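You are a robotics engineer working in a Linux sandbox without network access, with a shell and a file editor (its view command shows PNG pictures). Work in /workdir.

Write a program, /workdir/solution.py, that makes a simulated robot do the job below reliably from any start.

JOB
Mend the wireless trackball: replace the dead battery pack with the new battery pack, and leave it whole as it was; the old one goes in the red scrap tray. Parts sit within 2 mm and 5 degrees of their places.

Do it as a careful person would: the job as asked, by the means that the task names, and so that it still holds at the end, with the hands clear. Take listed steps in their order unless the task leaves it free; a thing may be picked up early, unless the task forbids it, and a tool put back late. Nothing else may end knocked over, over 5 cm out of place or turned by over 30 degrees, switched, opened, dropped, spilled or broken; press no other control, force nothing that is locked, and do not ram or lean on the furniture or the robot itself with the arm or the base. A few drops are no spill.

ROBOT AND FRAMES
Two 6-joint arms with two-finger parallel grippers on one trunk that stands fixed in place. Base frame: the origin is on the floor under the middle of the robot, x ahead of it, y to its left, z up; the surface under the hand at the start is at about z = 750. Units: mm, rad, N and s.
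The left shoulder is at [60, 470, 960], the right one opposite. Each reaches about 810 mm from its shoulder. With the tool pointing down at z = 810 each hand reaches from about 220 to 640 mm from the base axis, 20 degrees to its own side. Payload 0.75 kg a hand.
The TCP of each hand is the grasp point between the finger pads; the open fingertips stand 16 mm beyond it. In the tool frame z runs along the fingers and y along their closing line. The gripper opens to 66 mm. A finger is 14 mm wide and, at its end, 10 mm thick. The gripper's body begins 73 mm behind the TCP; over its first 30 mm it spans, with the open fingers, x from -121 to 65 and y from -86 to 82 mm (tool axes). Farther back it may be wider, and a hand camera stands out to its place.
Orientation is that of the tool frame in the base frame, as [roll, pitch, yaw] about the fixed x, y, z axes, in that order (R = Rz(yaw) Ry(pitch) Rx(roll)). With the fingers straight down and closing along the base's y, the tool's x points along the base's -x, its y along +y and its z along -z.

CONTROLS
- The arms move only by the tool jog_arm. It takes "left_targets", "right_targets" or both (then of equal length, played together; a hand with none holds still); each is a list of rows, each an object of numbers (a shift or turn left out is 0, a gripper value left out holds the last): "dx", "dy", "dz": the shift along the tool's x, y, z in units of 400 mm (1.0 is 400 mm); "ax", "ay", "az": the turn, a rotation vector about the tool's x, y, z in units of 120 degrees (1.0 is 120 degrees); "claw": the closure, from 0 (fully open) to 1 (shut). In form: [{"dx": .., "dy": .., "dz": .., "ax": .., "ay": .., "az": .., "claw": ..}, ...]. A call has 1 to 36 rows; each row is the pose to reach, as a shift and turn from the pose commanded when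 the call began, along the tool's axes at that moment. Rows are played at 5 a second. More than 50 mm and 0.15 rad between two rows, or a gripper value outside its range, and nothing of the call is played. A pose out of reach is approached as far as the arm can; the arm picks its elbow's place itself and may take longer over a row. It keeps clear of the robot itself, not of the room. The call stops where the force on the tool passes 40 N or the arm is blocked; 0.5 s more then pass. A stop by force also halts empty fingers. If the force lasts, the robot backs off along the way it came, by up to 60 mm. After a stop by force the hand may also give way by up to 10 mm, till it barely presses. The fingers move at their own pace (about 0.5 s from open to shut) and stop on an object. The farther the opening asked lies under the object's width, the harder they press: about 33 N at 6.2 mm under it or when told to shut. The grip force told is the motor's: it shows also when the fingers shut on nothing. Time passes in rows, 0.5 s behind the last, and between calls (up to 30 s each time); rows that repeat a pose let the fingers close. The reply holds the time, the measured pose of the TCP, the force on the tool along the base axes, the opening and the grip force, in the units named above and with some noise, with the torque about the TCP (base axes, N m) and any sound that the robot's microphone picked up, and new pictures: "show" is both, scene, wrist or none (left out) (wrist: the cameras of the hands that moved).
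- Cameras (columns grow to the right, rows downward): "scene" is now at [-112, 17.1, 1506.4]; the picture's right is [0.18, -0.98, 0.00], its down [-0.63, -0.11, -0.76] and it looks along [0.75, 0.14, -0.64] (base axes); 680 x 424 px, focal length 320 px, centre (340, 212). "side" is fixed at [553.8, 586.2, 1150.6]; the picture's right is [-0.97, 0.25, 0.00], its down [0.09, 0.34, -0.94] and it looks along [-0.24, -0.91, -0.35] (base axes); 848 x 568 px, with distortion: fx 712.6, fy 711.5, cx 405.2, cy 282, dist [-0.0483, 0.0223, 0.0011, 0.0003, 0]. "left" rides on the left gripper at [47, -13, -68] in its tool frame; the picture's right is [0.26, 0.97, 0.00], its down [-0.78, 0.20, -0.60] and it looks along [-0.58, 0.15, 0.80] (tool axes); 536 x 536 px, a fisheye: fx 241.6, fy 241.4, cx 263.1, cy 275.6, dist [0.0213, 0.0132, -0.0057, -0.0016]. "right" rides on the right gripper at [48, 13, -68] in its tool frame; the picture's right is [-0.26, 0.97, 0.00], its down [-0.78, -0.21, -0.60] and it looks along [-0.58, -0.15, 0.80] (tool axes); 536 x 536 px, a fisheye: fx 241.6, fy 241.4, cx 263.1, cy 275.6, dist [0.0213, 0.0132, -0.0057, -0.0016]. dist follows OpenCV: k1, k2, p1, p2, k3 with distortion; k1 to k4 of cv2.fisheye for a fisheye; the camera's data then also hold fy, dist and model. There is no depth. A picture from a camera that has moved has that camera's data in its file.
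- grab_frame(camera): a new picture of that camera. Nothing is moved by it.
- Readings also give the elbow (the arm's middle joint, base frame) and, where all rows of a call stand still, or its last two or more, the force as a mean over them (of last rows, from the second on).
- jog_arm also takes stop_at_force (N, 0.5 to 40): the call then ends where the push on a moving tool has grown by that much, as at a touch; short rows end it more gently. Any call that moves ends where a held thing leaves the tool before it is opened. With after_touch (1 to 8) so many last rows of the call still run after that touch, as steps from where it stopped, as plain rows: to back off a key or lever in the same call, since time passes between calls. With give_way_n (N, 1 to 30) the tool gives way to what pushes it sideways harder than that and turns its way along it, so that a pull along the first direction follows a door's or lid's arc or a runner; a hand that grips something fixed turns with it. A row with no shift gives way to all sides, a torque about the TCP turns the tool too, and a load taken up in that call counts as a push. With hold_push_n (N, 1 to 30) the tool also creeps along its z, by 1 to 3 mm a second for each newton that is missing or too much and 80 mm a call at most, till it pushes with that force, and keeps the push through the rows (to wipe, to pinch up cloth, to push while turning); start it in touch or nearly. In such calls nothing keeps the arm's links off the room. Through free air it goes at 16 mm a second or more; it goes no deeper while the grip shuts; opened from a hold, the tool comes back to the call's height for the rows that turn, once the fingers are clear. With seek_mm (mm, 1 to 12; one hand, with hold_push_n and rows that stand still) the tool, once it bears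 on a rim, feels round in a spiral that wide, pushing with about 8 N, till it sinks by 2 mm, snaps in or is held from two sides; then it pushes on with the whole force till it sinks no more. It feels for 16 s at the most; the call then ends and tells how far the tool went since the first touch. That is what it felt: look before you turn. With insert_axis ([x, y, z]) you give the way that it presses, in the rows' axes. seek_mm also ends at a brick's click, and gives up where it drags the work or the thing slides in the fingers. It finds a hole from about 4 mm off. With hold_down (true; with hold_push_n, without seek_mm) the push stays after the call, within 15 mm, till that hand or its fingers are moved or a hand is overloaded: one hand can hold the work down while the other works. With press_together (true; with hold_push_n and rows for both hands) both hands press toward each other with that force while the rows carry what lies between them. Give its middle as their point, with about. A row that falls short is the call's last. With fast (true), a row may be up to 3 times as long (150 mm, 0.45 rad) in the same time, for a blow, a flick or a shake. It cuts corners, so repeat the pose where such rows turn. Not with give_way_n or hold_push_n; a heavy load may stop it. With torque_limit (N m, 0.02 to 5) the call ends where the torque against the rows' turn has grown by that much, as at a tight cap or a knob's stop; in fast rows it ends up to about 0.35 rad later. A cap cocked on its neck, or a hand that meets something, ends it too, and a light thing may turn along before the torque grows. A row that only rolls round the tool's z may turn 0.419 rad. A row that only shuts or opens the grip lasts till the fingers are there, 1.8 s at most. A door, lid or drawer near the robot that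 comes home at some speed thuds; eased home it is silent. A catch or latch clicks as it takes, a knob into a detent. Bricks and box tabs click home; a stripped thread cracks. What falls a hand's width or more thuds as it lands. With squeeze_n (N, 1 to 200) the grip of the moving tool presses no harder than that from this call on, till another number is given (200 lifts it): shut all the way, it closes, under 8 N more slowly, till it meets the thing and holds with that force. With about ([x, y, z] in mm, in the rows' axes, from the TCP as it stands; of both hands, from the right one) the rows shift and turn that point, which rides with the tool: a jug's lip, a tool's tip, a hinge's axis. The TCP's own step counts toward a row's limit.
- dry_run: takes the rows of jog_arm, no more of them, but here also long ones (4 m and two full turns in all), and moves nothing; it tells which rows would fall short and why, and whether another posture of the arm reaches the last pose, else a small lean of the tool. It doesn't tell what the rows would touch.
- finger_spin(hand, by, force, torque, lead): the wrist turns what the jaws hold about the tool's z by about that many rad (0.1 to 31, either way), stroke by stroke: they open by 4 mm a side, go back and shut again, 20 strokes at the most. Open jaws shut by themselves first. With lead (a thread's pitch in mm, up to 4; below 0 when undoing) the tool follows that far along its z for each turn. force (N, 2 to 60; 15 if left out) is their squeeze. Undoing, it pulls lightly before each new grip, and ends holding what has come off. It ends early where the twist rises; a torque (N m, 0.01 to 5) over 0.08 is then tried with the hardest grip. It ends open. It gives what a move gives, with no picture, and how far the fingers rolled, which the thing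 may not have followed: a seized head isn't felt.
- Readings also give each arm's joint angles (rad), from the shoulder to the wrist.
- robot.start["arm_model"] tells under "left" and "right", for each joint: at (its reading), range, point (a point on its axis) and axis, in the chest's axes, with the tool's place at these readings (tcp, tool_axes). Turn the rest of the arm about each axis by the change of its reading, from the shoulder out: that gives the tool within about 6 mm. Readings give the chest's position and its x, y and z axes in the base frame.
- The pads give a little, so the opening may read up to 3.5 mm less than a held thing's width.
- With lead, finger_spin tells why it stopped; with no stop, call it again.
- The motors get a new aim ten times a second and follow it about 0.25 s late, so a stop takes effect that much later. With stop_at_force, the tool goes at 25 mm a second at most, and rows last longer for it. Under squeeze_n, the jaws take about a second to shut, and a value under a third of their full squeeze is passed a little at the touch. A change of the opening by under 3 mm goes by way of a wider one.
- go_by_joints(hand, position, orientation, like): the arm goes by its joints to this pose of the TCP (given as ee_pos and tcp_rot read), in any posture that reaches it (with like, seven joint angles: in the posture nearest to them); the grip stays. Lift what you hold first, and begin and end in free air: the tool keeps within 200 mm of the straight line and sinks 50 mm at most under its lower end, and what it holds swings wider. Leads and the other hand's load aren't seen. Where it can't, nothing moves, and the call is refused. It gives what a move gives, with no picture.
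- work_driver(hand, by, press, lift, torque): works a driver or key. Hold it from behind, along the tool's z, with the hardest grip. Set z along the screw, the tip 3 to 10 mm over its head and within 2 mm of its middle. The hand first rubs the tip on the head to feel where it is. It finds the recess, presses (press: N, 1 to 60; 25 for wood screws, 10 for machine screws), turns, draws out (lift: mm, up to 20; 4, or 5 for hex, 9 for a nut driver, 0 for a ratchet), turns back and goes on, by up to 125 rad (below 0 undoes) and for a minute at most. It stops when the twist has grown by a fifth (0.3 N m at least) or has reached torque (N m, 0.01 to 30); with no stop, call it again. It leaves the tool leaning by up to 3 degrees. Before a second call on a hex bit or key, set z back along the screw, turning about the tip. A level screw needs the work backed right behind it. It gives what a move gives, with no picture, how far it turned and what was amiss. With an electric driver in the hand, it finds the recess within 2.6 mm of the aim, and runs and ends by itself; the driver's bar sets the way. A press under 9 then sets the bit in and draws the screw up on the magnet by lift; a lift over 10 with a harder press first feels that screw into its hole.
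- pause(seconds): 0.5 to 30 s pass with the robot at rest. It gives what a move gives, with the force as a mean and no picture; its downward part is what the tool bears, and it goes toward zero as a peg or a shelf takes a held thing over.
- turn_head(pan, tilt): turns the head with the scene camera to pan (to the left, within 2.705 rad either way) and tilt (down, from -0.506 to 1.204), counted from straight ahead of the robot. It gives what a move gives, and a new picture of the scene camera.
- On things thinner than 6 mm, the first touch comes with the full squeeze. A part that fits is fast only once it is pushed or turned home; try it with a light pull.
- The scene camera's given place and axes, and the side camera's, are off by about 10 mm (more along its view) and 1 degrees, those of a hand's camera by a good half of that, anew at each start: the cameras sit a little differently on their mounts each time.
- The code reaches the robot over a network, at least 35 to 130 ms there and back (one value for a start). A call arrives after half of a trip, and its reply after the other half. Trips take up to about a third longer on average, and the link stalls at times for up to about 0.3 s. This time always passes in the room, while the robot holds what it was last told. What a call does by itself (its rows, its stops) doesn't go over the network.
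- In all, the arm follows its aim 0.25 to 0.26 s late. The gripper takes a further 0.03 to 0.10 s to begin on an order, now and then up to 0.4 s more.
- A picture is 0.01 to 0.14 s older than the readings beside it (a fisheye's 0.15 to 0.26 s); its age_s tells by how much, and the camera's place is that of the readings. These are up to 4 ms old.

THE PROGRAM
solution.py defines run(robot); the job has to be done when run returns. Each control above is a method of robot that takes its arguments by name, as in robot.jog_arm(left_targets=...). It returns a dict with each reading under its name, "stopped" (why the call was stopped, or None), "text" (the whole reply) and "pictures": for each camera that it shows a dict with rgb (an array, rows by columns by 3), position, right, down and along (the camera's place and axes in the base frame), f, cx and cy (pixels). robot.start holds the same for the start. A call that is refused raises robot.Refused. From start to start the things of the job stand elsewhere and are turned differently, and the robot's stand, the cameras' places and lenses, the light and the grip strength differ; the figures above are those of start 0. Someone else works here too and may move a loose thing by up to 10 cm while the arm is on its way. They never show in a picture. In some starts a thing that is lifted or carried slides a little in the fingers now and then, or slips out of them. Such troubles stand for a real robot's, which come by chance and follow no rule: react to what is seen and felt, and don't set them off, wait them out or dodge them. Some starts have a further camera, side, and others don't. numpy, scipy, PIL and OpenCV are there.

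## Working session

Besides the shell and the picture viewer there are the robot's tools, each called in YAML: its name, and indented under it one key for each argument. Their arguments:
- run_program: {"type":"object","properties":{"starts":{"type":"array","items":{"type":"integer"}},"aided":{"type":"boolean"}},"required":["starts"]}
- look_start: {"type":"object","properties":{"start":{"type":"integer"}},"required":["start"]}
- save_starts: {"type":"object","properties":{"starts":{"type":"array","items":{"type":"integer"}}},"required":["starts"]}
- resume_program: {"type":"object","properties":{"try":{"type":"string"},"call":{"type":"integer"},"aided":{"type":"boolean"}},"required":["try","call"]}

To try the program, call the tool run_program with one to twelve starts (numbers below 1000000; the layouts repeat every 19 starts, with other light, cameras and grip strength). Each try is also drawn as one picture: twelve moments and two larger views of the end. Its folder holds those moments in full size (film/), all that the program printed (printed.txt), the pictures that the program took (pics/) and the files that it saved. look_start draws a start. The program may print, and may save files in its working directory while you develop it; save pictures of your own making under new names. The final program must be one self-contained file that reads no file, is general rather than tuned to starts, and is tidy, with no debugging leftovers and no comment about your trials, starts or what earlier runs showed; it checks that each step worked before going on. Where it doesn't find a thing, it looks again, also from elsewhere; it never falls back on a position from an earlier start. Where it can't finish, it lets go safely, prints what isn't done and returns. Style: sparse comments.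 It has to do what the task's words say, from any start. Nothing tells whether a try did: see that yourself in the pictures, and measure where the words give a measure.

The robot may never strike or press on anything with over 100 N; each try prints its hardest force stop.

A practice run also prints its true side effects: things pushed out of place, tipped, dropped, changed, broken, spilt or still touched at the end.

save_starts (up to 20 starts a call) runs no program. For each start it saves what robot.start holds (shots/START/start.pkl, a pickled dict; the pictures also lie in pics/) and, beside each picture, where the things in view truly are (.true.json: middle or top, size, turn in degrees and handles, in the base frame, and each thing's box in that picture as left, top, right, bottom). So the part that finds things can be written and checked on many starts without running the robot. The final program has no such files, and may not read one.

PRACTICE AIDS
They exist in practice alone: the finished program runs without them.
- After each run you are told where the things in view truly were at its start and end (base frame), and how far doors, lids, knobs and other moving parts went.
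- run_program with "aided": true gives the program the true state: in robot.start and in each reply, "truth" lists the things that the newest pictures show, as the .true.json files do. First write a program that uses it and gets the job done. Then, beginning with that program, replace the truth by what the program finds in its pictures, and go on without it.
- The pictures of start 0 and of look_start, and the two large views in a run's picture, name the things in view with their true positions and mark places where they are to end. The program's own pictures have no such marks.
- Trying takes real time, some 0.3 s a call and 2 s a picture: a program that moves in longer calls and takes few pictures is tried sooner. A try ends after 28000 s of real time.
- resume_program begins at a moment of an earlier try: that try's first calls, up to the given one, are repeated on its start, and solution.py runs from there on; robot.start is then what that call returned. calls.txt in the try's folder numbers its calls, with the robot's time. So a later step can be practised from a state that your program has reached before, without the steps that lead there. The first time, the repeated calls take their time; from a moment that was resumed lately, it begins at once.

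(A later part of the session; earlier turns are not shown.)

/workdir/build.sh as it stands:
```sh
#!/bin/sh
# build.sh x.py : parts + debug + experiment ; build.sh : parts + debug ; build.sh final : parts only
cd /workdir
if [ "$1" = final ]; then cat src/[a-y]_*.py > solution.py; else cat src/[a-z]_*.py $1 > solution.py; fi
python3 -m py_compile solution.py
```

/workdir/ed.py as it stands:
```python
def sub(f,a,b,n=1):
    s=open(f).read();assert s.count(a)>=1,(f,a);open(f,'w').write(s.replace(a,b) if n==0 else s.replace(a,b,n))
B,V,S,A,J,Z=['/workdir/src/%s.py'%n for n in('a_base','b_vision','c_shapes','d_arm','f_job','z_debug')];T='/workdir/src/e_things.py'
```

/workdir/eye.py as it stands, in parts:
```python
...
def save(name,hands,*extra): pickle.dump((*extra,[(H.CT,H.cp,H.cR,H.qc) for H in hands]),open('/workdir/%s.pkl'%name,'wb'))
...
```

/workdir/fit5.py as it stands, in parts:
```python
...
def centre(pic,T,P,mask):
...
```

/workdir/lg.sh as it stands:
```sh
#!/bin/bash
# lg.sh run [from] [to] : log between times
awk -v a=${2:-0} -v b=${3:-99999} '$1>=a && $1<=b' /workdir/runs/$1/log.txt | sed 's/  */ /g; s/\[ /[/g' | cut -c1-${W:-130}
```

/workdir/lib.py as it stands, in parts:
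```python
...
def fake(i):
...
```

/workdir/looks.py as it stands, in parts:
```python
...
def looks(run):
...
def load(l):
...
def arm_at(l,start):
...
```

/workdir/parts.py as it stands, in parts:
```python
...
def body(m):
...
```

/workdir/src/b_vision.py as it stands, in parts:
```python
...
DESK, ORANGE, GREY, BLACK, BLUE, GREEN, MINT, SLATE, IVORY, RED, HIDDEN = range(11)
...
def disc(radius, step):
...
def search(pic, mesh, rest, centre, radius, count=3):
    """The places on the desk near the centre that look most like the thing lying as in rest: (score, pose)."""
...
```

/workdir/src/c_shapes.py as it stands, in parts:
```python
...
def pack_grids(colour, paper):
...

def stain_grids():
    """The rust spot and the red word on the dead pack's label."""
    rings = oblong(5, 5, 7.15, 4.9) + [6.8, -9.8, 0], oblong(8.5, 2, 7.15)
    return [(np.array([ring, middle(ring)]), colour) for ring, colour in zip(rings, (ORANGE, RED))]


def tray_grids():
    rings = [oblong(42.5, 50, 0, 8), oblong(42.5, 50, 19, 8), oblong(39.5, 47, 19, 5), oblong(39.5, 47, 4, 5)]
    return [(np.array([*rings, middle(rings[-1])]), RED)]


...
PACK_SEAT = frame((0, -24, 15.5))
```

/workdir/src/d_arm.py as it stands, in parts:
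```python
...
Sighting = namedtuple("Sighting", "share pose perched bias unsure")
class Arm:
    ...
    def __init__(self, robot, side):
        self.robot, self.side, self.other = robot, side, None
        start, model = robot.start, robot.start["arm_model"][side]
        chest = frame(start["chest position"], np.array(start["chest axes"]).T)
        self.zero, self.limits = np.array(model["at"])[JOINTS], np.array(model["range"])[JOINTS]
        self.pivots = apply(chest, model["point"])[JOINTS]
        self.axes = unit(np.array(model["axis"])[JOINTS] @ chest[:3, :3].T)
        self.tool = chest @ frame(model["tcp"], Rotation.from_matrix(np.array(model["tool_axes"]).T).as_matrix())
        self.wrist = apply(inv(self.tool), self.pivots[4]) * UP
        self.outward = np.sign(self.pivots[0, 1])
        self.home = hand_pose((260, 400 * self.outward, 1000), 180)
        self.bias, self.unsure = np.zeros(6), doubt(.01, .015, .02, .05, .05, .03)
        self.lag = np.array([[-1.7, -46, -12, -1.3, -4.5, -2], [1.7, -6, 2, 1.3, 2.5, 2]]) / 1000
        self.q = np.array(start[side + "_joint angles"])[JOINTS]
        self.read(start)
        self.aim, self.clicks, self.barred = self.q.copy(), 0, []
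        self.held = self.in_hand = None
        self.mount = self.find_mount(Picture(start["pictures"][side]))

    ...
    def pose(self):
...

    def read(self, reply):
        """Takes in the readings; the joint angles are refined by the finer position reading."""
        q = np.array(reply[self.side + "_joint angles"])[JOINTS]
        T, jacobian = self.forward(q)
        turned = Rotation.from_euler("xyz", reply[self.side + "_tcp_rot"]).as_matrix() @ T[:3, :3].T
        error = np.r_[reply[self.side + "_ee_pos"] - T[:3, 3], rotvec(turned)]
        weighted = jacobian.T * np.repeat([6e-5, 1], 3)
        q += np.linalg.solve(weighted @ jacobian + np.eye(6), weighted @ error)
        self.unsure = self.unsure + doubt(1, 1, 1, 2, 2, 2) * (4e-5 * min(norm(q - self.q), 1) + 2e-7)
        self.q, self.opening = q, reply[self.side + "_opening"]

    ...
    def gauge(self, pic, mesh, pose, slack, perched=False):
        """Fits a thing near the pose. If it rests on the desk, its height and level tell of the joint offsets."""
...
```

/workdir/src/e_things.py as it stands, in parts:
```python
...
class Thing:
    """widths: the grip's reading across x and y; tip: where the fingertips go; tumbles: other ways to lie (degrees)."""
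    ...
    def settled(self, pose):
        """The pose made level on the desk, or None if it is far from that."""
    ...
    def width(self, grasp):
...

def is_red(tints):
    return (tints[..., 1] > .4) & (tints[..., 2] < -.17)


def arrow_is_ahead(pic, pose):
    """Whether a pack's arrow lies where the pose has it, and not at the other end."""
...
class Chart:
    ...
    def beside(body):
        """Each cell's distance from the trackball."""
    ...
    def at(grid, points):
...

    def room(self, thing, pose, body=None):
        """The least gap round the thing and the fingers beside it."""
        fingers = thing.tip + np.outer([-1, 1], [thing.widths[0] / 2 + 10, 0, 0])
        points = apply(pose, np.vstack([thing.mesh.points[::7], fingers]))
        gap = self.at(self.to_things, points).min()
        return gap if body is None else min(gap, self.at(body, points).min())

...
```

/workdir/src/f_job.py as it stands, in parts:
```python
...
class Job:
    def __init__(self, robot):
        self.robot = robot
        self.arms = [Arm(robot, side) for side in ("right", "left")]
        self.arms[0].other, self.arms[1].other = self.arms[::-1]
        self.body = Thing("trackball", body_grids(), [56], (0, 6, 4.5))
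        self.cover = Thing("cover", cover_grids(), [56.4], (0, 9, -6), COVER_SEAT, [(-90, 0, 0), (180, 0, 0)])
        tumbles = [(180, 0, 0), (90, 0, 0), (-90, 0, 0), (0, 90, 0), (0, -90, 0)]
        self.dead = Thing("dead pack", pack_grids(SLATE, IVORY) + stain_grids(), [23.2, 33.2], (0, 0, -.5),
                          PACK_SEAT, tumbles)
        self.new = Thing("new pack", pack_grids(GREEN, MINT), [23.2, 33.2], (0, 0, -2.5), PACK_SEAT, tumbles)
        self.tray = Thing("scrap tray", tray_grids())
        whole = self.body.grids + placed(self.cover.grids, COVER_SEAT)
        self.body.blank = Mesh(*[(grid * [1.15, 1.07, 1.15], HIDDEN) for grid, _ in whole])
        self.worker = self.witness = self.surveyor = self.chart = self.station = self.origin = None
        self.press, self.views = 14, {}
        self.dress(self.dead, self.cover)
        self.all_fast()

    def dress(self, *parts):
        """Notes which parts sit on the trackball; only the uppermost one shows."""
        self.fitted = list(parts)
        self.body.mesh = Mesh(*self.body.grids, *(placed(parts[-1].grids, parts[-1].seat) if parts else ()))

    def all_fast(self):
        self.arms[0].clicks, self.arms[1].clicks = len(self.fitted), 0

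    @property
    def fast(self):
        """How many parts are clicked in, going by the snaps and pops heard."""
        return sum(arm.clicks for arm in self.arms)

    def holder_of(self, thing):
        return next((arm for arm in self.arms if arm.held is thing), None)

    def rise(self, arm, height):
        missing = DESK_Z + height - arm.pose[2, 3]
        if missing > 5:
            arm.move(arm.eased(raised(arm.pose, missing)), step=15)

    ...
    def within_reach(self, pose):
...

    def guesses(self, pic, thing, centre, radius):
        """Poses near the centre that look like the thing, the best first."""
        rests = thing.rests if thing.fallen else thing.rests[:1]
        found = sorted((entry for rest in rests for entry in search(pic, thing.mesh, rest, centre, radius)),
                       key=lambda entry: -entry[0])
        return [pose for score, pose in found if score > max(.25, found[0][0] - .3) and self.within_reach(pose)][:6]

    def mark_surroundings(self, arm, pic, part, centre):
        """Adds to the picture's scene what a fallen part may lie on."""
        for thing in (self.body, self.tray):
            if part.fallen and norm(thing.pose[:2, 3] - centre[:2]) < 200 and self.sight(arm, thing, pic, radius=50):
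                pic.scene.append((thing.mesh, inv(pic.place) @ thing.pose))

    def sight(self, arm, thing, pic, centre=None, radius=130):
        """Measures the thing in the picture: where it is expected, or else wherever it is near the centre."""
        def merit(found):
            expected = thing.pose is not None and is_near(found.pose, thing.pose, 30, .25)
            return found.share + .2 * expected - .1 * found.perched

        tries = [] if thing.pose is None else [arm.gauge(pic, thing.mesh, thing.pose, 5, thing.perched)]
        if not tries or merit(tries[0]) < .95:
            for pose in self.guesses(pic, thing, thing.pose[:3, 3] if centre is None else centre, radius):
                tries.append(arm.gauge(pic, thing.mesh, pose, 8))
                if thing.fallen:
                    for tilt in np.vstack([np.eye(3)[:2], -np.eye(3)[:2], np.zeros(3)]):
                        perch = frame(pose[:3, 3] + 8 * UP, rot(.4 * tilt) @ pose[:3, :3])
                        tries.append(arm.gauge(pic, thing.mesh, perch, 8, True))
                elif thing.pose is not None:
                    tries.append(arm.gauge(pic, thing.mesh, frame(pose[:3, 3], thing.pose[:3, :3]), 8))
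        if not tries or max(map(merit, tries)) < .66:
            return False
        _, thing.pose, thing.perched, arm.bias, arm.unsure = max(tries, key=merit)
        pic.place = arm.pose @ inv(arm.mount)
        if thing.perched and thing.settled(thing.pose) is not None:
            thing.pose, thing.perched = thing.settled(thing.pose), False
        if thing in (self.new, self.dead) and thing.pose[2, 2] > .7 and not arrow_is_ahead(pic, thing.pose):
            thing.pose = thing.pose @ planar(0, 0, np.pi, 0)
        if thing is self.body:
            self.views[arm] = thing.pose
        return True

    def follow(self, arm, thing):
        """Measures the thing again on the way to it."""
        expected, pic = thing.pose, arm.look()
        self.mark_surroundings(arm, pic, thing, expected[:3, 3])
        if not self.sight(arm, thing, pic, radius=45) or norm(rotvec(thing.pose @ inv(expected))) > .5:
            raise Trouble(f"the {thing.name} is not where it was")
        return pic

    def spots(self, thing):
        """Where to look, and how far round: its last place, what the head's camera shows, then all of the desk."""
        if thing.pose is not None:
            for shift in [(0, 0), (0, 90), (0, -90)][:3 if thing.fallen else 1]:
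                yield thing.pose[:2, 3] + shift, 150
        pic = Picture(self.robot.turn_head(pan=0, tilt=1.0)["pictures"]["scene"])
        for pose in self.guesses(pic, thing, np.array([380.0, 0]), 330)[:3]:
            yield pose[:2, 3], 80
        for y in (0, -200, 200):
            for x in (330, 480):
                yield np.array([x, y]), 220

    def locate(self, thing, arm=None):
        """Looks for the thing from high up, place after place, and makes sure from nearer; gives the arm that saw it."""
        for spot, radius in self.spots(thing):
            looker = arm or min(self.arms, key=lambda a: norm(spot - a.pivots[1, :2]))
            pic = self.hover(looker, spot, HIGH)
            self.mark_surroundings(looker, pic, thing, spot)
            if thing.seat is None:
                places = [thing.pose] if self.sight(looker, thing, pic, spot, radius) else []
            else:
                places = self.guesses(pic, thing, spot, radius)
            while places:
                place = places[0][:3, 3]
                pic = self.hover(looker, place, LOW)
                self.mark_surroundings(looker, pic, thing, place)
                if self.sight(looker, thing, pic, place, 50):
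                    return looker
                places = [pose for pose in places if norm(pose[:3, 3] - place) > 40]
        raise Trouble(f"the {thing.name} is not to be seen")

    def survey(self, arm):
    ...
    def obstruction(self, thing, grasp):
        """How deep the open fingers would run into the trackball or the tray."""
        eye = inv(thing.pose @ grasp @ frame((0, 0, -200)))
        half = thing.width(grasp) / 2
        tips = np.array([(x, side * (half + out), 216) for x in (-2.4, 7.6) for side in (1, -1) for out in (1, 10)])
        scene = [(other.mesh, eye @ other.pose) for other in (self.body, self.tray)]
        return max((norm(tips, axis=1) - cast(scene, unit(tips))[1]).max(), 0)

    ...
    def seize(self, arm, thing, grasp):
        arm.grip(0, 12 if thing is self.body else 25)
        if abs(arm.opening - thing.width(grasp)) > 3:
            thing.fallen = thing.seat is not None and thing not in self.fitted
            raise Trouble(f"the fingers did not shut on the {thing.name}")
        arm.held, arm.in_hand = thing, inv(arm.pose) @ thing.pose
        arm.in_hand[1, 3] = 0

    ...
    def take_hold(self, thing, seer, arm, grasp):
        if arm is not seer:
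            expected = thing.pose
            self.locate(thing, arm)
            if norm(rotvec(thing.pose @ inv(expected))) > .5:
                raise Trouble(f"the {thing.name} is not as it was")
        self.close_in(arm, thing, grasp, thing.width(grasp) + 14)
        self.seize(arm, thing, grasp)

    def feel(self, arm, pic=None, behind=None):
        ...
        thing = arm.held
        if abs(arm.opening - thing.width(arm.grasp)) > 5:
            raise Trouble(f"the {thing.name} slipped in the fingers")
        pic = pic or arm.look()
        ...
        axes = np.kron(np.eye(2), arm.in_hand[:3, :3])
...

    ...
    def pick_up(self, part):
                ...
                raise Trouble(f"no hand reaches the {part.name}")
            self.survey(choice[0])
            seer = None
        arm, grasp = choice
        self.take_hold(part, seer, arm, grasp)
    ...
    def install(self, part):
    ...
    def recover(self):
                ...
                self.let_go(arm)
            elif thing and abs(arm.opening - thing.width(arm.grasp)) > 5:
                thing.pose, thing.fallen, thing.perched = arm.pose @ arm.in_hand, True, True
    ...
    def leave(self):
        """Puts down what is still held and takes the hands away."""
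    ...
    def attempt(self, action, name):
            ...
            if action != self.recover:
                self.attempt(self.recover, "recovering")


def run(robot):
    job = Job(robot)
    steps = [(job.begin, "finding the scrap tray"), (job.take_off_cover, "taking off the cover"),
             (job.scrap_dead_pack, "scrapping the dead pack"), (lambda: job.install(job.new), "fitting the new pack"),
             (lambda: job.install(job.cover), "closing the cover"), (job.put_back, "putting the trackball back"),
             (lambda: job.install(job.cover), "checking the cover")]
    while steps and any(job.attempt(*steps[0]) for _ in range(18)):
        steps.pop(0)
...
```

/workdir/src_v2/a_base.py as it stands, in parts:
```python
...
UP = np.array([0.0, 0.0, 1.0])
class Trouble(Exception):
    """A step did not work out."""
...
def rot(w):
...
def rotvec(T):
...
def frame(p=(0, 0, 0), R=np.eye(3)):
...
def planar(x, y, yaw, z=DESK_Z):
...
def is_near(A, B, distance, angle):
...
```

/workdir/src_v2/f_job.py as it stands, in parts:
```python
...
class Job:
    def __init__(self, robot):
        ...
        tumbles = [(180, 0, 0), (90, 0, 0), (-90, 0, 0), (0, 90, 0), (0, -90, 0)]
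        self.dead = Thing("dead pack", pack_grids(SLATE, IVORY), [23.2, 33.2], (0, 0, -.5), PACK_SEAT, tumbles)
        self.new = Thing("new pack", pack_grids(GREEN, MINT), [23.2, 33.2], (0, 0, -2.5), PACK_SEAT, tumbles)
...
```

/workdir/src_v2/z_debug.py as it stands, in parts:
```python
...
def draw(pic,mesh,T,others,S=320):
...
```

```bash
cd /workdir && python3 - <<'E'
from ed import *
s=open(S).read();a=s.index('def stain_grids');b=s.index('def tray_grids');open(S,'w').write(s[:a]+s[b:])
sub(J,'''Thing("dead pack", pack_grids(SLATE, IVORY) + stain_grids(), [23.2, 33.2], (0, 0, -.5),
                          PACK_SEAT, tumbles)''','Thing("dead pack", pack_grids(SLATE, IVORY), [23.2, 33.2], (0, 0, -.5), PACK_SEAT, tumbles)')
sub(J,'[(180, 0, 0), (90, 0, 0), (-90, 0, 0), (0, 90, 0), (0, -90, 0)]','[(180, 0, 0), (90, 0, 0), (0, 90, 0), (-90, 0, 0), (0, -90, 0)]')
sub(J,'''        rests = thing.rests if thing.fallen else thing.rests[:1]
''','''        rests = thing.rests[:4 if thing.fallen else 1]
''')
E
cat > t_dead2.py <<'E'
from looks import *
import sys
job=Job(fake(0));D=job.dead
exec(open('src/z_debug.py').read().split('def draw')[1].split('def _dump')[0].join(['def draw','']))
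ims=[]
for run,i0,c,tb,tr,cv in (('035_start3',71,(331,-77),(378,28,-5),(390,-135,90),(474,-42,-96)),('035_start9',88,(377,-66),(416,-2,0),(390,-136,90),(332,-45,37)))[int(sys.argv[1]):][:1]:
    L=looks(run)
    for k in ((0,2,5,9) if sys.argv[1]=='0' else (2,4,5,8)):
        l=L[i0+k];pic=load(l);A=arm_at(l,0);D.fallen=True;job.dress();D.pose=None
        job.body.pose=planar(*tb[:2],np.radians(tb[2]));job.tray.pose=planar(*tr[:2],np.radians(tr[2]))
        job.mark_surroundings(A,pic,D,np.array(c,float));t=time.time()
        G=job.guesses(pic,D,np.array(c,float),50);R=[A.gauge(pic,D.mesh,g,8) for g in G]
        print(run[-1],pic.place[2,3].round(),' '.join('%.2f r%d d%.0f;'%(r.share,np.argmax([x[2,:3]@r.pose[2,:3] for x in D.rests]),norm(r.pose[:2,3]-c)) for r in R),'%.0fs'%(time.time()-t))
        r=max(R,key=lambda r:r.share);A.bias=r.bias;ims.append(draw(pic,D.mesh,A.mount@inv(A.pose)@r.pose,pic.scene))
Image.fromarray(np.hstack(ims)).save('v/d%s.png'%sys.argv[1])
E
(python3 t_dead2.py 0 > /tmp/d0.txt &  python3 t_dead2.py 1 > /tmp/d1.txt; wait); cat /tmp/d0.txt /tmp/d1.txt; python3 mont.py v/d0.png v/d1.png -c 1 -s 1
```

```text
3 961.0 0.31 r2 d13; 0.21 r3 d15; 0.32 r3 d3; 0.28 r1 d2; 0.27 r2 d7; 0.36 r0 d2; 4s
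3 1080.0 0.31 r2 d16; 0.28 r3 d15; 0.36 r3 d2; 0.28 r3 d20; 0.16 r1 d7; 0.31 r0 d8; 7s
3 1075.0 0.44 r2 d7; 0.40 r3 d6; 0.46 r3 d5; 0.37 r2 d4; 0.45 r0 d2; 0.27 r1 d4; 7s
3 960.0 0.77 r0 d13; 0.36 r1 d12; 0.29 r3 d11; 0.16 r3 d19; 0.27 r3 d15; 0.18 r0 d12; 6s
9 1075.0 0.42 r3 d6; 0.46 r1 d4; 0.30 r2 d4; 0.23 r0 d7; 0.27 r3 d1; 0.42 r2 d6; 7s
9 1074.0 0.25 r2 d7; 0.52 r1 d3; 0.34 r0 d2; 0.30 r3 d5; 0.28 r3 d9; 0.20 r2 d9; 7s
9 1066.0 0.60 r1 d14; 0.55 r0 d13; 0.54 r3 d11; 0.53 r2 d14; 0.48 r2 d14; 0.30 r3 d15; 7s
9 1076.0 0.55 r3 d4; 0.29 r2 d8; 0.24 r2 d9; 0.61 r1 d5; 0.00 r0 d2; 0.32 r3 d6; 6s
```

View /workdir/v/a.png

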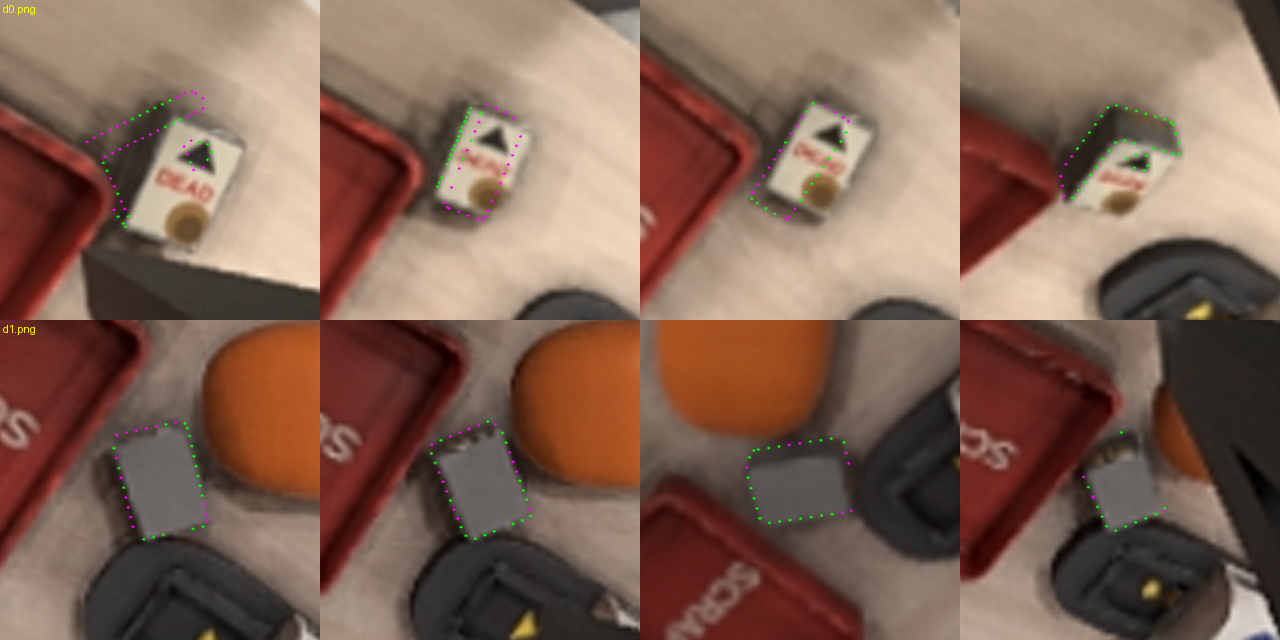

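```bash
cd /workdir && python3 - <<'E'
from ed import *
s=open(J).read()
a=s.index('    def guesses(');b=s.index('    def follow(')
s=s[:a]+'''    def guesses(self, pic, thing, centre, radius):
        """Scores and poses near the centre that look like the thing, the best first."""
        found = [(score - .2 * (thing is self.dead and abs(rest[2, 2]) < .5), pose)
                 for rest in thing.rests[:4 if thing.fallen else 1]
                 for score, pose in search(pic, thing.mesh, rest, centre, radius) if self.within_reach(pose)]
        found.sort(key=lambda entry: -entry[0])
        return [entry for entry in found if entry[0] > max(.5 if thing is self.dead else .25, found[0][0] - .3)][:6]

    def mark_surroundings(self, arm, pic, part, centre):
        """Adds to the picture's scene what a fallen part may lie on."""
        for thing in (self.body, self.tray):
            if part.fallen and norm(thing.pose[:2, 3] - centre[:2]) < 200 and self.sight(arm, thing, pic, radius=50):
                pic.scene.append((thing.mesh, inv(pic.place) @ thing.pose))

    def sight(self, arm, thing, pic, centre=None, radius=130):
        """Measures the thing in the picture: where it is expected, or else wherever it is near the centre."""
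        def merit(found):
            expected = last is not None and is_near(found.pose, last, 30, .25)
            return found.share + .2 * expected - .1 * found.perched

        last = thing.pose
        tries = [] if last is None else [arm.gauge(pic, thing.mesh, last, 5, thing.perched)]
        if not tries or merit(tries[0]) < .95:
            guesses = self.guesses(pic, thing, last[:3, 3] if centre is None else centre, radius)
            for score, pose in guesses:
                tries.append(arm.gauge(pic, thing.mesh, pose, 8))
                if thing is self.dead:
                    tries.append(Sighting(score + .12, most_alike(pose, last), False, arm.bias, arm.unsure))
                elif last is not None and not thing.fallen:
                    tries.append(arm.gauge(pic, thing.mesh, frame(pose[:3, 3], last[:3, :3]), 8))
            for _, pose in guesses[:4 * thing.fallen]:
                if max(found.share for found in tries) < .85:
                    for tilt in np.vstack([np.eye(3)[:2], -np.eye(3)[:2], np.zeros(3)]):
                        perch = frame(pose[:3, 3] + 8 * UP, rot(.4 * tilt) @ pose[:3, :3])
                        tries.append(arm.gauge(pic, thing.mesh, perch, 8, True))
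        if not tries or max(map(merit, tries)) < .66:
            return False
        _, thing.pose, thing.perched, arm.bias, arm.unsure = max(tries, key=merit)
        pic.place = arm.pose @ inv(arm.mount)
        if thing.perched and thing.settled(thing.pose) is not None:
            thing.pose, thing.perched = thing.settled(thing.pose), False
        if thing is self.dead:
            thing.pose = most_alike(thing.pose, last)
        elif thing is self.body:
            self.views[arm] = thing.pose
        elif thing is self.new and thing.pose[2, 2] > .7 and not arrow_is_ahead(pic, thing.pose):
            thing.pose = thing.pose @ planar(0, 0, np.pi, 0)
        return True

'''+s[b:]
open(J,'w').write(s)
sub(J,'for pose in self.guesses(pic, thing, np.array([380.0, 0]), 330)[:3]:','for _, pose in self.guesses(pic, thing, np.array([380.0, 0]), 330)[:3]:')
sub(J,'places = self.guesses(pic, thing, spot, radius)','places = [pose for _, pose in self.guesses(pic, thing, spot, radius)]')
sub(J,'''        raise Trouble(f"the {thing.name} is not to be seen")''','''        self.losses += 1
        raise Trouble(f"the {thing.name} is not to be seen")''')
sub(J,'self.press, self.views = 14, {}','self.press, self.losses, self.views = 14, 0, {}')
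sub(T,'''def is_red(''','''def most_alike(pose, other):
    """Of the poses in which a box fills the same room, the one nearest to the other."""
    flips = [frame(R=np.diag([x, y, x * y])) for x in (1, -1) for y in (1, -1)]
    return min((pose @ flip for flip in flips), key=lambda T: norm(rotvec(T @ inv(other))))


def is_red(''')
sub(J,'''        if abs(arm.opening - thing.width(grasp)) > 3:
''','''        loose = thing is self.dead and thing not in self.fitted
        if not (10 < arm.opening < 38 if loose else abs(arm.opening - thing.width(grasp)) < 3):
''')
sub(J,'arm.held, arm.in_hand = thing, inv(arm.pose) @ thing.pose','arm.held, arm.in_hand, arm.span = thing, inv(arm.pose) @ thing.pose, arm.opening')
sub(J,'if abs(arm.opening - thing.width(arm.grasp)) > 5:\n            raise','if arm.slipped:\n            raise')
sub(J,'elif thing and abs(arm.opening - thing.width(arm.grasp)) > 5:','elif thing and arm.slipped:')
sub(A,'self.held = self.in_hand = None','self.held = self.in_hand = self.span = None')
sub(A,'''    def read(self, reply):''','''    @property
    def slipped(self):
        return abs(self.opening - self.span) > 5

    def read(self, reply):''')
sub(J,'thing.width(grasp) + 14)','thing.width(grasp) + (20 if thing is self.dead else 14))')
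sub(J,'''        scene = [(other.mesh, eye @ other.pose) for other in (self.body, self.tray)]
''','''        scene = [(other.mesh, eye @ other.pose) for other in (self.body, self.tray, self.cover) if other is not thing]
''')
sub(J,'''run into the trackball or the tray.''','''run into the things around.''')
sub(J,'''                self.attempt(self.recover, "recovering")
''','''                self.attempt(self.recover, "recovering")

    def complete(self, step, name):
        """Keeps at a step till it is done, but not for ever."""
        self.losses = 0
        return any(self.attempt(step, name) for _ in range(18) if self.losses < 3)
''')
sub(J,'while steps and any(job.attempt(*steps[0]) for _ in range(18)):','while steps and job.complete(*steps[0]):')
E
sed -i "s/^SEED=0;WHO=.*/SEED=0;WHO=['dead pack']/" x_drop.py; ./build.sh x_drop.py
```

```text
(no output)
```

```bash
cd /workdir && cat >> x_drop.py <<'E'
def run(robot):
    job=Job(robot)
    steps=[job.begin,job.take_off_cover,job.scrap_dead_pack,lambda: job.install(job.new),lambda: job.install(job.cover),job.put_back][:UPTO]
    _att=job.attempt
    def att(*a):
        if _st['t']>LIMIT: raise SystemExit
        return _att(*a)
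    job.attempt=att
    try:
        while steps and job.complete(steps[0],'step%d'%(UPTO-len(steps))): steps.pop(0)
    except SystemExit: print('time')
    job.attempt=_att;job.leave();print('left',len(steps))
UPTO=3;LIMIT=900
E
./build.sh x_drop.py
```

```text
(no output)
```

run_program:
  starts: [3,9,6,16]

```text
start 3: the program ran to its end; ended at 238 s after 133 calls; force stops 0; side effects: none; picture: runs/036_start3/film.png
truly, at the start (base frame, mm): wireless trackball middle [383.0, 10.0, 772.0], turned -124.0 degrees; new battery pack middle [392.0, 152.0, 757.0], turned 169.0 degrees; palm cover middle [358.0, 27.0, 775.0], turned -124.0 degrees; red scrap tray top [390.0, -135.0, 754.0], turned -90.0 degrees; scrap tray middle [390.0, -135.0, 760.0], turned -90.0 degrees; lid middle [670.0, 45.0, 960.0], turned -90.0 degrees; instruction card middle [375.0, -270.0, 751.0], turned -92.0 degrees; mug middle [610.0, 145.0, 797.0], turned -150.0 degrees; sponge middle [568.0, 275.0, 766.0]; water bottle middle [670.0, 45.0, 856.0], turned -90.0 degrees
truly, at the end (base frame, mm): wireless trackball middle [365.0, -11.0, 772.0], turned -2.0 degrees; new battery pack middle [392.0, 152.0, 757.0], turned 169.0 degrees; palm cover middle [455.0, -40.0, 764.0], turned -1.0 degrees; dead battery pack middle [384.0, -138.0, 761.0], turned -1.0 degrees; red scrap tray top [390.0, -135.0, 754.0], turned -90.0 degrees; instruction card middle [375.0, -270.0, 751.0], turned -92.0 degrees; scrap tray middle [390.0, -135.0, 760.0], turned -90.0 degrees; sponge middle [568.0, 275.0, 766.0]; cross screwdriver middle [575.0, -265.0, 765.0], turned -76.0 degrees; red game controller right stick middle [621.0, 419.0, 801.0], turned to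 0.0 degrees (shut -22.0, open 22.0); red game controller middle [607.0, 445.0, 771.0], turned -90.0 degrees
truly, parts that move: red game controller right stick turns from -22 (shut) to 22 (open) degrees: 0 at the start, 0 to 0 on the way, 0 at the end; red game controller left stick turns from -22 (shut) to 22 (open) degrees: 0 at the start, 0 to 0 on the way, 0 at the end; print button slides from 0 (shut) to 2 (open) mm: -0 at the start, -0 to -0 on the way, -0 at the end; label printer lid turns from 0 (shut) to 105 (open) degrees: -0 at the start, -0 to -0 on the way, -0 at the end; red game controller button 2 slides from 0 (shut) to 2 (open) mm: -0 at the start, -0 to -0 on the way, -0 at the end; top pedestal drawer slides from 0 (shut) to 455 (open) mm: 0 at the start, 0 to 0 on the way, 0 at the end; red game controller direction pad slides from 0 (shut) to 2 (open) mm: -0 at the start, -0 to -0 on the way, -0 at the end
While step2: test drop
left 0

start 9: the program ran to its end; ended at 941 s after 388 calls; force stops 0; side effects: screwdriver was pushed out of place; picture: runs/036_start9/film.png
truly, at the start (base frame, mm): wireless trackball middle [411.0, -33.0, 772.0], turned -100.0 degrees; new battery pack middle [349.0, 63.0, 757.0], turned -125.0 degrees; palm cover middle [381.0, -27.0, 775.0], turned -100.0 degrees; red scrap tray top [390.0, -135.0, 754.0], turned -90.0 degrees; instruction card middle [402.0, -293.0, 751.0], turned -95.0 degrees; scrap tray middle [390.0, -135.0, 760.0], turned -90.0 degrees; cross screwdriver middle [575.0, -265.0, 765.0], turned -76.0 degrees; lid middle [670.0, 45.0, 960.0], turned -90.0 degrees; mug middle [610.0, 145.0, 797.0], turned -150.0 degrees; sponge middle [568.0, 275.0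, 766.0]; water bottle middle [670.0, 45.0, 856.0], turned -90.0 degrees; game case middle [650.0, -86.0, 785.0], turned -101.0 degrees; game case middle [650.0, -83.0, 771.0], turned -84.0 degrees; game case middle [650.0, -80.0, 757.0], turned -95.0 degrees; print button middle [682.0, 254.0, 803.0], slid to -0.0 (shut 0.0, open 2.0)
truly, at the end (base frame, mm): wireless trackball middle [411.0, -12.0, 772.0], turned -5.0 degrees; new battery pack middle [349.0, 63.0, 757.0], turned -125.0 degrees; palm cover middle [497.0, -91.0, 764.0], turned -96.0 degrees; dead battery pack middle [414.0, -49.0, 771.0], turned -15.0 degrees; red scrap tray top [390.0, -135.0, 754.0], turned -90.0 degrees; instruction card middle [402.0, -293.0, 751.0], turned -95.0 degrees; cross screwdriver middle [509.0, -291.0, 758.0], turned -47.0 degrees; scrap tray middle [390.0, -135.0, 760.0], turned -90.0 degrees; sponge middle [568.0, 275.0, 766.0]; red game controller right stick middle [621.0, 419.0, 801.0], turned to 0.0 degrees (shut -22.0, open 22.0); red game controller direction pad middle [619.0, 471.0, 794.0], slid to -0.0 (shut 0.0, open 2.0); red game controller button 3 middle [630.0, 393.0, 791.0], slid to -0.0 (shut 0.0, open 2.0); red game controller home button middle [630.0, 445.0, 791.0], slid to -0.0 (shut 0.0, open 2.0); red game controller middle [607.0, 445.0, 771.0], turned -90.0 degrees; red game controller button 4 middle [641.0, 404.0, 789.0], slid to -0.0 (shut 0.0, open 2.0); red game controller button 2 middle [641.0, 382.0, 789.0], slid to -0.0 (shut 0.0, open 2.0)
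truly, parts that move: print button slides from 0 (shut) to 2 (open) mm: -0 at the start, -0 to -0 on the way, -0 at the end; red game controller right stick turns from -22 (shut) to 22 (open) degrees: 0 at the start, 0 to 0 on the way, 0 at the end; red game controller direction pad slides from 0 (shut) to 2 (open) mm: -0 at the start, -0 to -0 on the way, -0 at the end; red game controller button 2 slides from 0 (shut) to 2 (open) mm: -0 at the start, -0 to -0 on the way, -0 at the end; red game controller left stick turns from -22 (shut) to 22 (open) degrees: 0 at the start, 0 to 0 on the way, 0 at the end; red game controller button 1 slides from 0 (shut) to 2 (open) mm: -0 at the start, -0 to -0 on the way, -0 at the end; top pedestal drawer slides from 0 (shut) to 455 (open) mm: 0 at the start, 0 to 0 on the way, 0 at the end; red game controller button 3 slides from 0 (shut) to 2 (open) mm: -0 at the start, -0 to -0 on the way, -0 at the end
While step2: test drop
While step2: the dead pack is not where it was
While step2: no hand reaches the dead pack
While step2: the dead pack is not where it was
While step2: no hand reaches the dead pack
While step2: the dead pack is not as it was
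While step2: the dead pack is not where it was
solution.py:309: RuntimeWarning: invalid value encountered in divide
  return (valid * np.maximum(plain - (miss ** 2).sum(2), -5)).sum(1) / plain.sum()
While step2: the dead pack is not where it was
While step2: the dead pack is not as it was
While step2: the fingers did not shut on the dead pack
While step2: the fingers did not shut on the dead pack
While step2: the dead pack is not as it was
time
left 1

start 6: the program ran to its end; ended at 953 s after 350 calls; force stops 0; side effects: none; picture: runs/036_start6/film.png
truly, at the start (base frame, mm): wireless trackball middle [395.0, 40.0, 772.0], turned -93.0 degrees; new battery pack middle [322.0, 136.0, 757.0], turned -139.0 degrees; palm cover middle [364.0, 41.0, 775.0], turned -93.0 degrees; red scrap tray top [332.0, -86.0, 754.0], turned -21.0 degrees; scrap tray middle [332.0, -86.0, 760.0], turned -21.0 degrees; instruction card middle [359.0, -254.0, 751.0], turned -91.0 degrees; lid middle [620.0, 45.0, 960.0], turned -90.0 degrees; cross screwdriver middle [525.0, -265.0, 765.0], turned -76.0 degrees; sponge middle [518.0, 275.0, 766.0]; game case middle [600.0, -86.0, 785.0], turned -101.0 degrees; mug middle [560.0, 145.0, 797.0], turned -150.0 degrees; game case middle [600.0, -83.0, 771.0], turned -84.0 degrees; game case middle [600.0, -80.0, 757.0], turned -95.0 degrees; water bottle middle [620.0, 45.0, 856.0], turned -90.0 degrees; print button middle [632.0, 254.0, 803.0], slid to -0.0 (shut 0.0, open 2.0); red game controller right stick middle [571.0, 419.0, 801.0], turned to 0.0 degrees (shut -22.0, open 22.0)
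truly, at the end (base frame, mm): wireless trackball middle [399.0, 61.0, 772.0], turned -178.0 degrees; new battery pack middle [322.0, 136.0, 757.0], turned -139.0 degrees; palm cover middle [384.0, 210.0, 764.0], turned -177.0 degrees; dead battery pack middle [401.0, 91.0, 771.0], turned -166.0 degrees; red scrap tray top [332.0, -86.0, 754.0], turned -21.0 degrees; instruction card middle [359.0, -254.0, 751.0], turned -91.0 degrees; red game controller right stick middle [571.0, 419.0, 801.0], turned to 0.0 degrees (shut -22.0, open 22.0); sponge middle [518.0, 275.0, 766.0]; cross screwdriver middle [525.0, -265.0, 765.0], turned -76.0 degrees; red game controller middle [557.0, 445.0, 771.0], turned -90.0 degrees; red game controller left stick middle [594.0, 497.0, 796.0], turned to 0.0 degrees (shut -22.0, open 22.0); scrap tray middle [332.0, -86.0, 760.0], turned -21.0 degrees; marker pen middle [525.0, 610.0, 759.0], turned -102.0 degrees; red game controller right trigger button middle [612.0, 396.0, 760.0], slid to -0.0 (shut 0.0, open 4.0); print button middle [632.0, 254.0, 803.0], slid to -0.0 (shut 0.0, open 2.0); mug middle [560.0, 145.0, 797.0], turned -150.0 degrees
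truly, parts that move: print button slides from 0 (shut) to 2 (open) mm: -0 at the start, -0 to -0 on the way, -0 at the end; red game controller right stick turns from -22 (shut) to 22 (open) degrees: 0 at the start, 0 to 0 on the way, 0 at the end; red game controller direction pad slides from 0 (shut) to 2 (open) mm: -0 at the start, -0 to -0 on the way, -0 at the end; label printer lid turns from 0 (shut) to 105 (open) degrees: -0 at the start, -0 to -0 on the way, -0 at the end; red game controller left stick turns from -22 (shut) to 22 (open) degrees: 0 at the start, 0 to 0 on the way, 0 at the end; red game controller button 2 slides from 0 (shut) to 2 (open) mm: -0 at the start, -0 to -0 on the way, -0 at the end; red game controller home button slides from 0 (shut) to 2 (open) mm: -0 at the start, -0 to -0 on the way, -0 at the end; screen cleaner spray bottle trigger turns from 0 (shut) to 20 (open) degrees: -0 at the start, -0 to -0 on the way, -0 at the end
While step2: test drop
While step2: the dead pack is not where it was
While step2: the dead pack is not as it was
While step2: the dead pack is not where it was
While step2: the dead pack is not as it was
While step2: the dead pack is not as it was
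While step2: the dead pack is not as it was
While step2: the dead pack is not as it was
While step2: the dead pack is not where it was
While step2: the dead pack is not where it was
time
left 1

start 16: the program ran to its end; ended at 345 s after 177 calls; force stops 0; side effects: none; picture: runs/036_start16/film.png
truly, at the start (base frame, mm): wireless trackball middle [384.0, 119.0, 772.0], turned -38.0 degrees; new battery pack middle [323.0, 6.0, 757.0], turned 60.0 degrees; palm cover middle [365.0, 95.0, 775.0], turned -38.0 degrees; red scrap tray top [298.0, -100.0, 754.0], turned 10.0 degrees; scrap tray middle [298.0, -100.0, 760.0], turned 10.0 degrees; lid middle [620.0, -5.0, 960.0], turned -90.0 degrees; sponge middle [518.0, 225.0, 766.0]; instruction card middle [347.0, -282.0, 751.0], turned -81.0 degrees; mug middle [560.0, 95.0, 797.0], turned -150.0 degrees; print button middle [632.0, 204.0, 803.0], slid to -0.0 (shut 0.0, open 2.0); water bottle middle [620.0, -5.0, 856.0], turned -90.0 degrees; red game controller right stick middle [571.0, 369.0, 801.0], turned to 0.0 degrees (shut -22.0, open 22.0); game case middle [600.0, -136.0, 785.0], turned -101.0 degrees; game case middle [600.0, -133.0, 771.0], turned -84.0 degrees
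truly, at the end (base frame, mm): wireless trackball middle [387.0, 119.0, 772.0], turned -179.0 degrees; new battery pack middle [322.0, 5.0, 757.0], turned 60.0 degrees; palm cover middle [387.0, 258.0, 764.0], turned -179.0 degrees; dead battery pack middle [300.0, -100.0, 761.0], turned 162.0 degrees; red scrap tray top [298.0, -100.0, 754.0], turned 10.0 degrees; instruction card middle [347.0, -282.0, 751.0], turned -81.0 degrees; red game controller right stick middle [571.0, 369.0, 801.0], turned to 0.0 degrees (shut -22.0, open 22.0); red game controller direction pad middle [569.0, 421.0, 794.0], slid to -0.0 (shut 0.0, open 2.0); cross screwdriver middle [525.0, -315.0, 765.0], turned -76.0 degrees; red game controller middle [557.0, 395.0, 771.0], turned -90.0 degrees; marker pen middle [525.0, 560.0, 759.0], turned -102.0 degrees; sponge middle [518.0, 225.0, 766.0]; red game controller left stick middle [594.0, 447.0, 796.0], turned to 0.0 degrees (shut -22.0, open 22.0); scrap tray middle [298.0, -100.0, 760.0], turned 10.0 degrees; red game controller button 2 middle [591.0, 332.0, 789.0], slid to -0.0 (shut 0.0, open 2.0); red game controller right shoulder button middle [614.0, 346.0, 773.0], slid to -0.0 (shut 0.0, open 2.0)
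truly, parts that move: print button slides from 0 (shut) to 2 (open) mm: -0 at the start, -0 to -0 on the way, -0 at the end; red game controller right stick turns from -22 (shut) to 22 (open) degrees: 0 at the start, 0 to 0 on the way, 0 at the end; red game controller direction pad slides from 0 (shut) to 2 (open) mm: -0 at the start, -0 to -0 on the way, -0 at the end; red game controller left stick turns from -22 (shut) to 22 (open) degrees: 0 at the start, 0 to 0 on the way, 0 at the end; label printer lid turns from 0 (shut) to 105 (open) degrees: -0 at the start, -0 to -0 on the way, -0 at the end; red game controller button 2 slides from 0 (shut) to 2 (open) mm: -0 at the start, -0 to -0 on the way, -0 at the end; red game controller home button slides from 0 (shut) to 2 (open) mm: -0 at the start, -0 to -0 on the way, -0 at the end; red game controller button 3 slides from 0 (shut) to 2 (open) mm: -0 at the start, -0 to -0 on the way, -0 at the end
While step2: test drop
left 0
```

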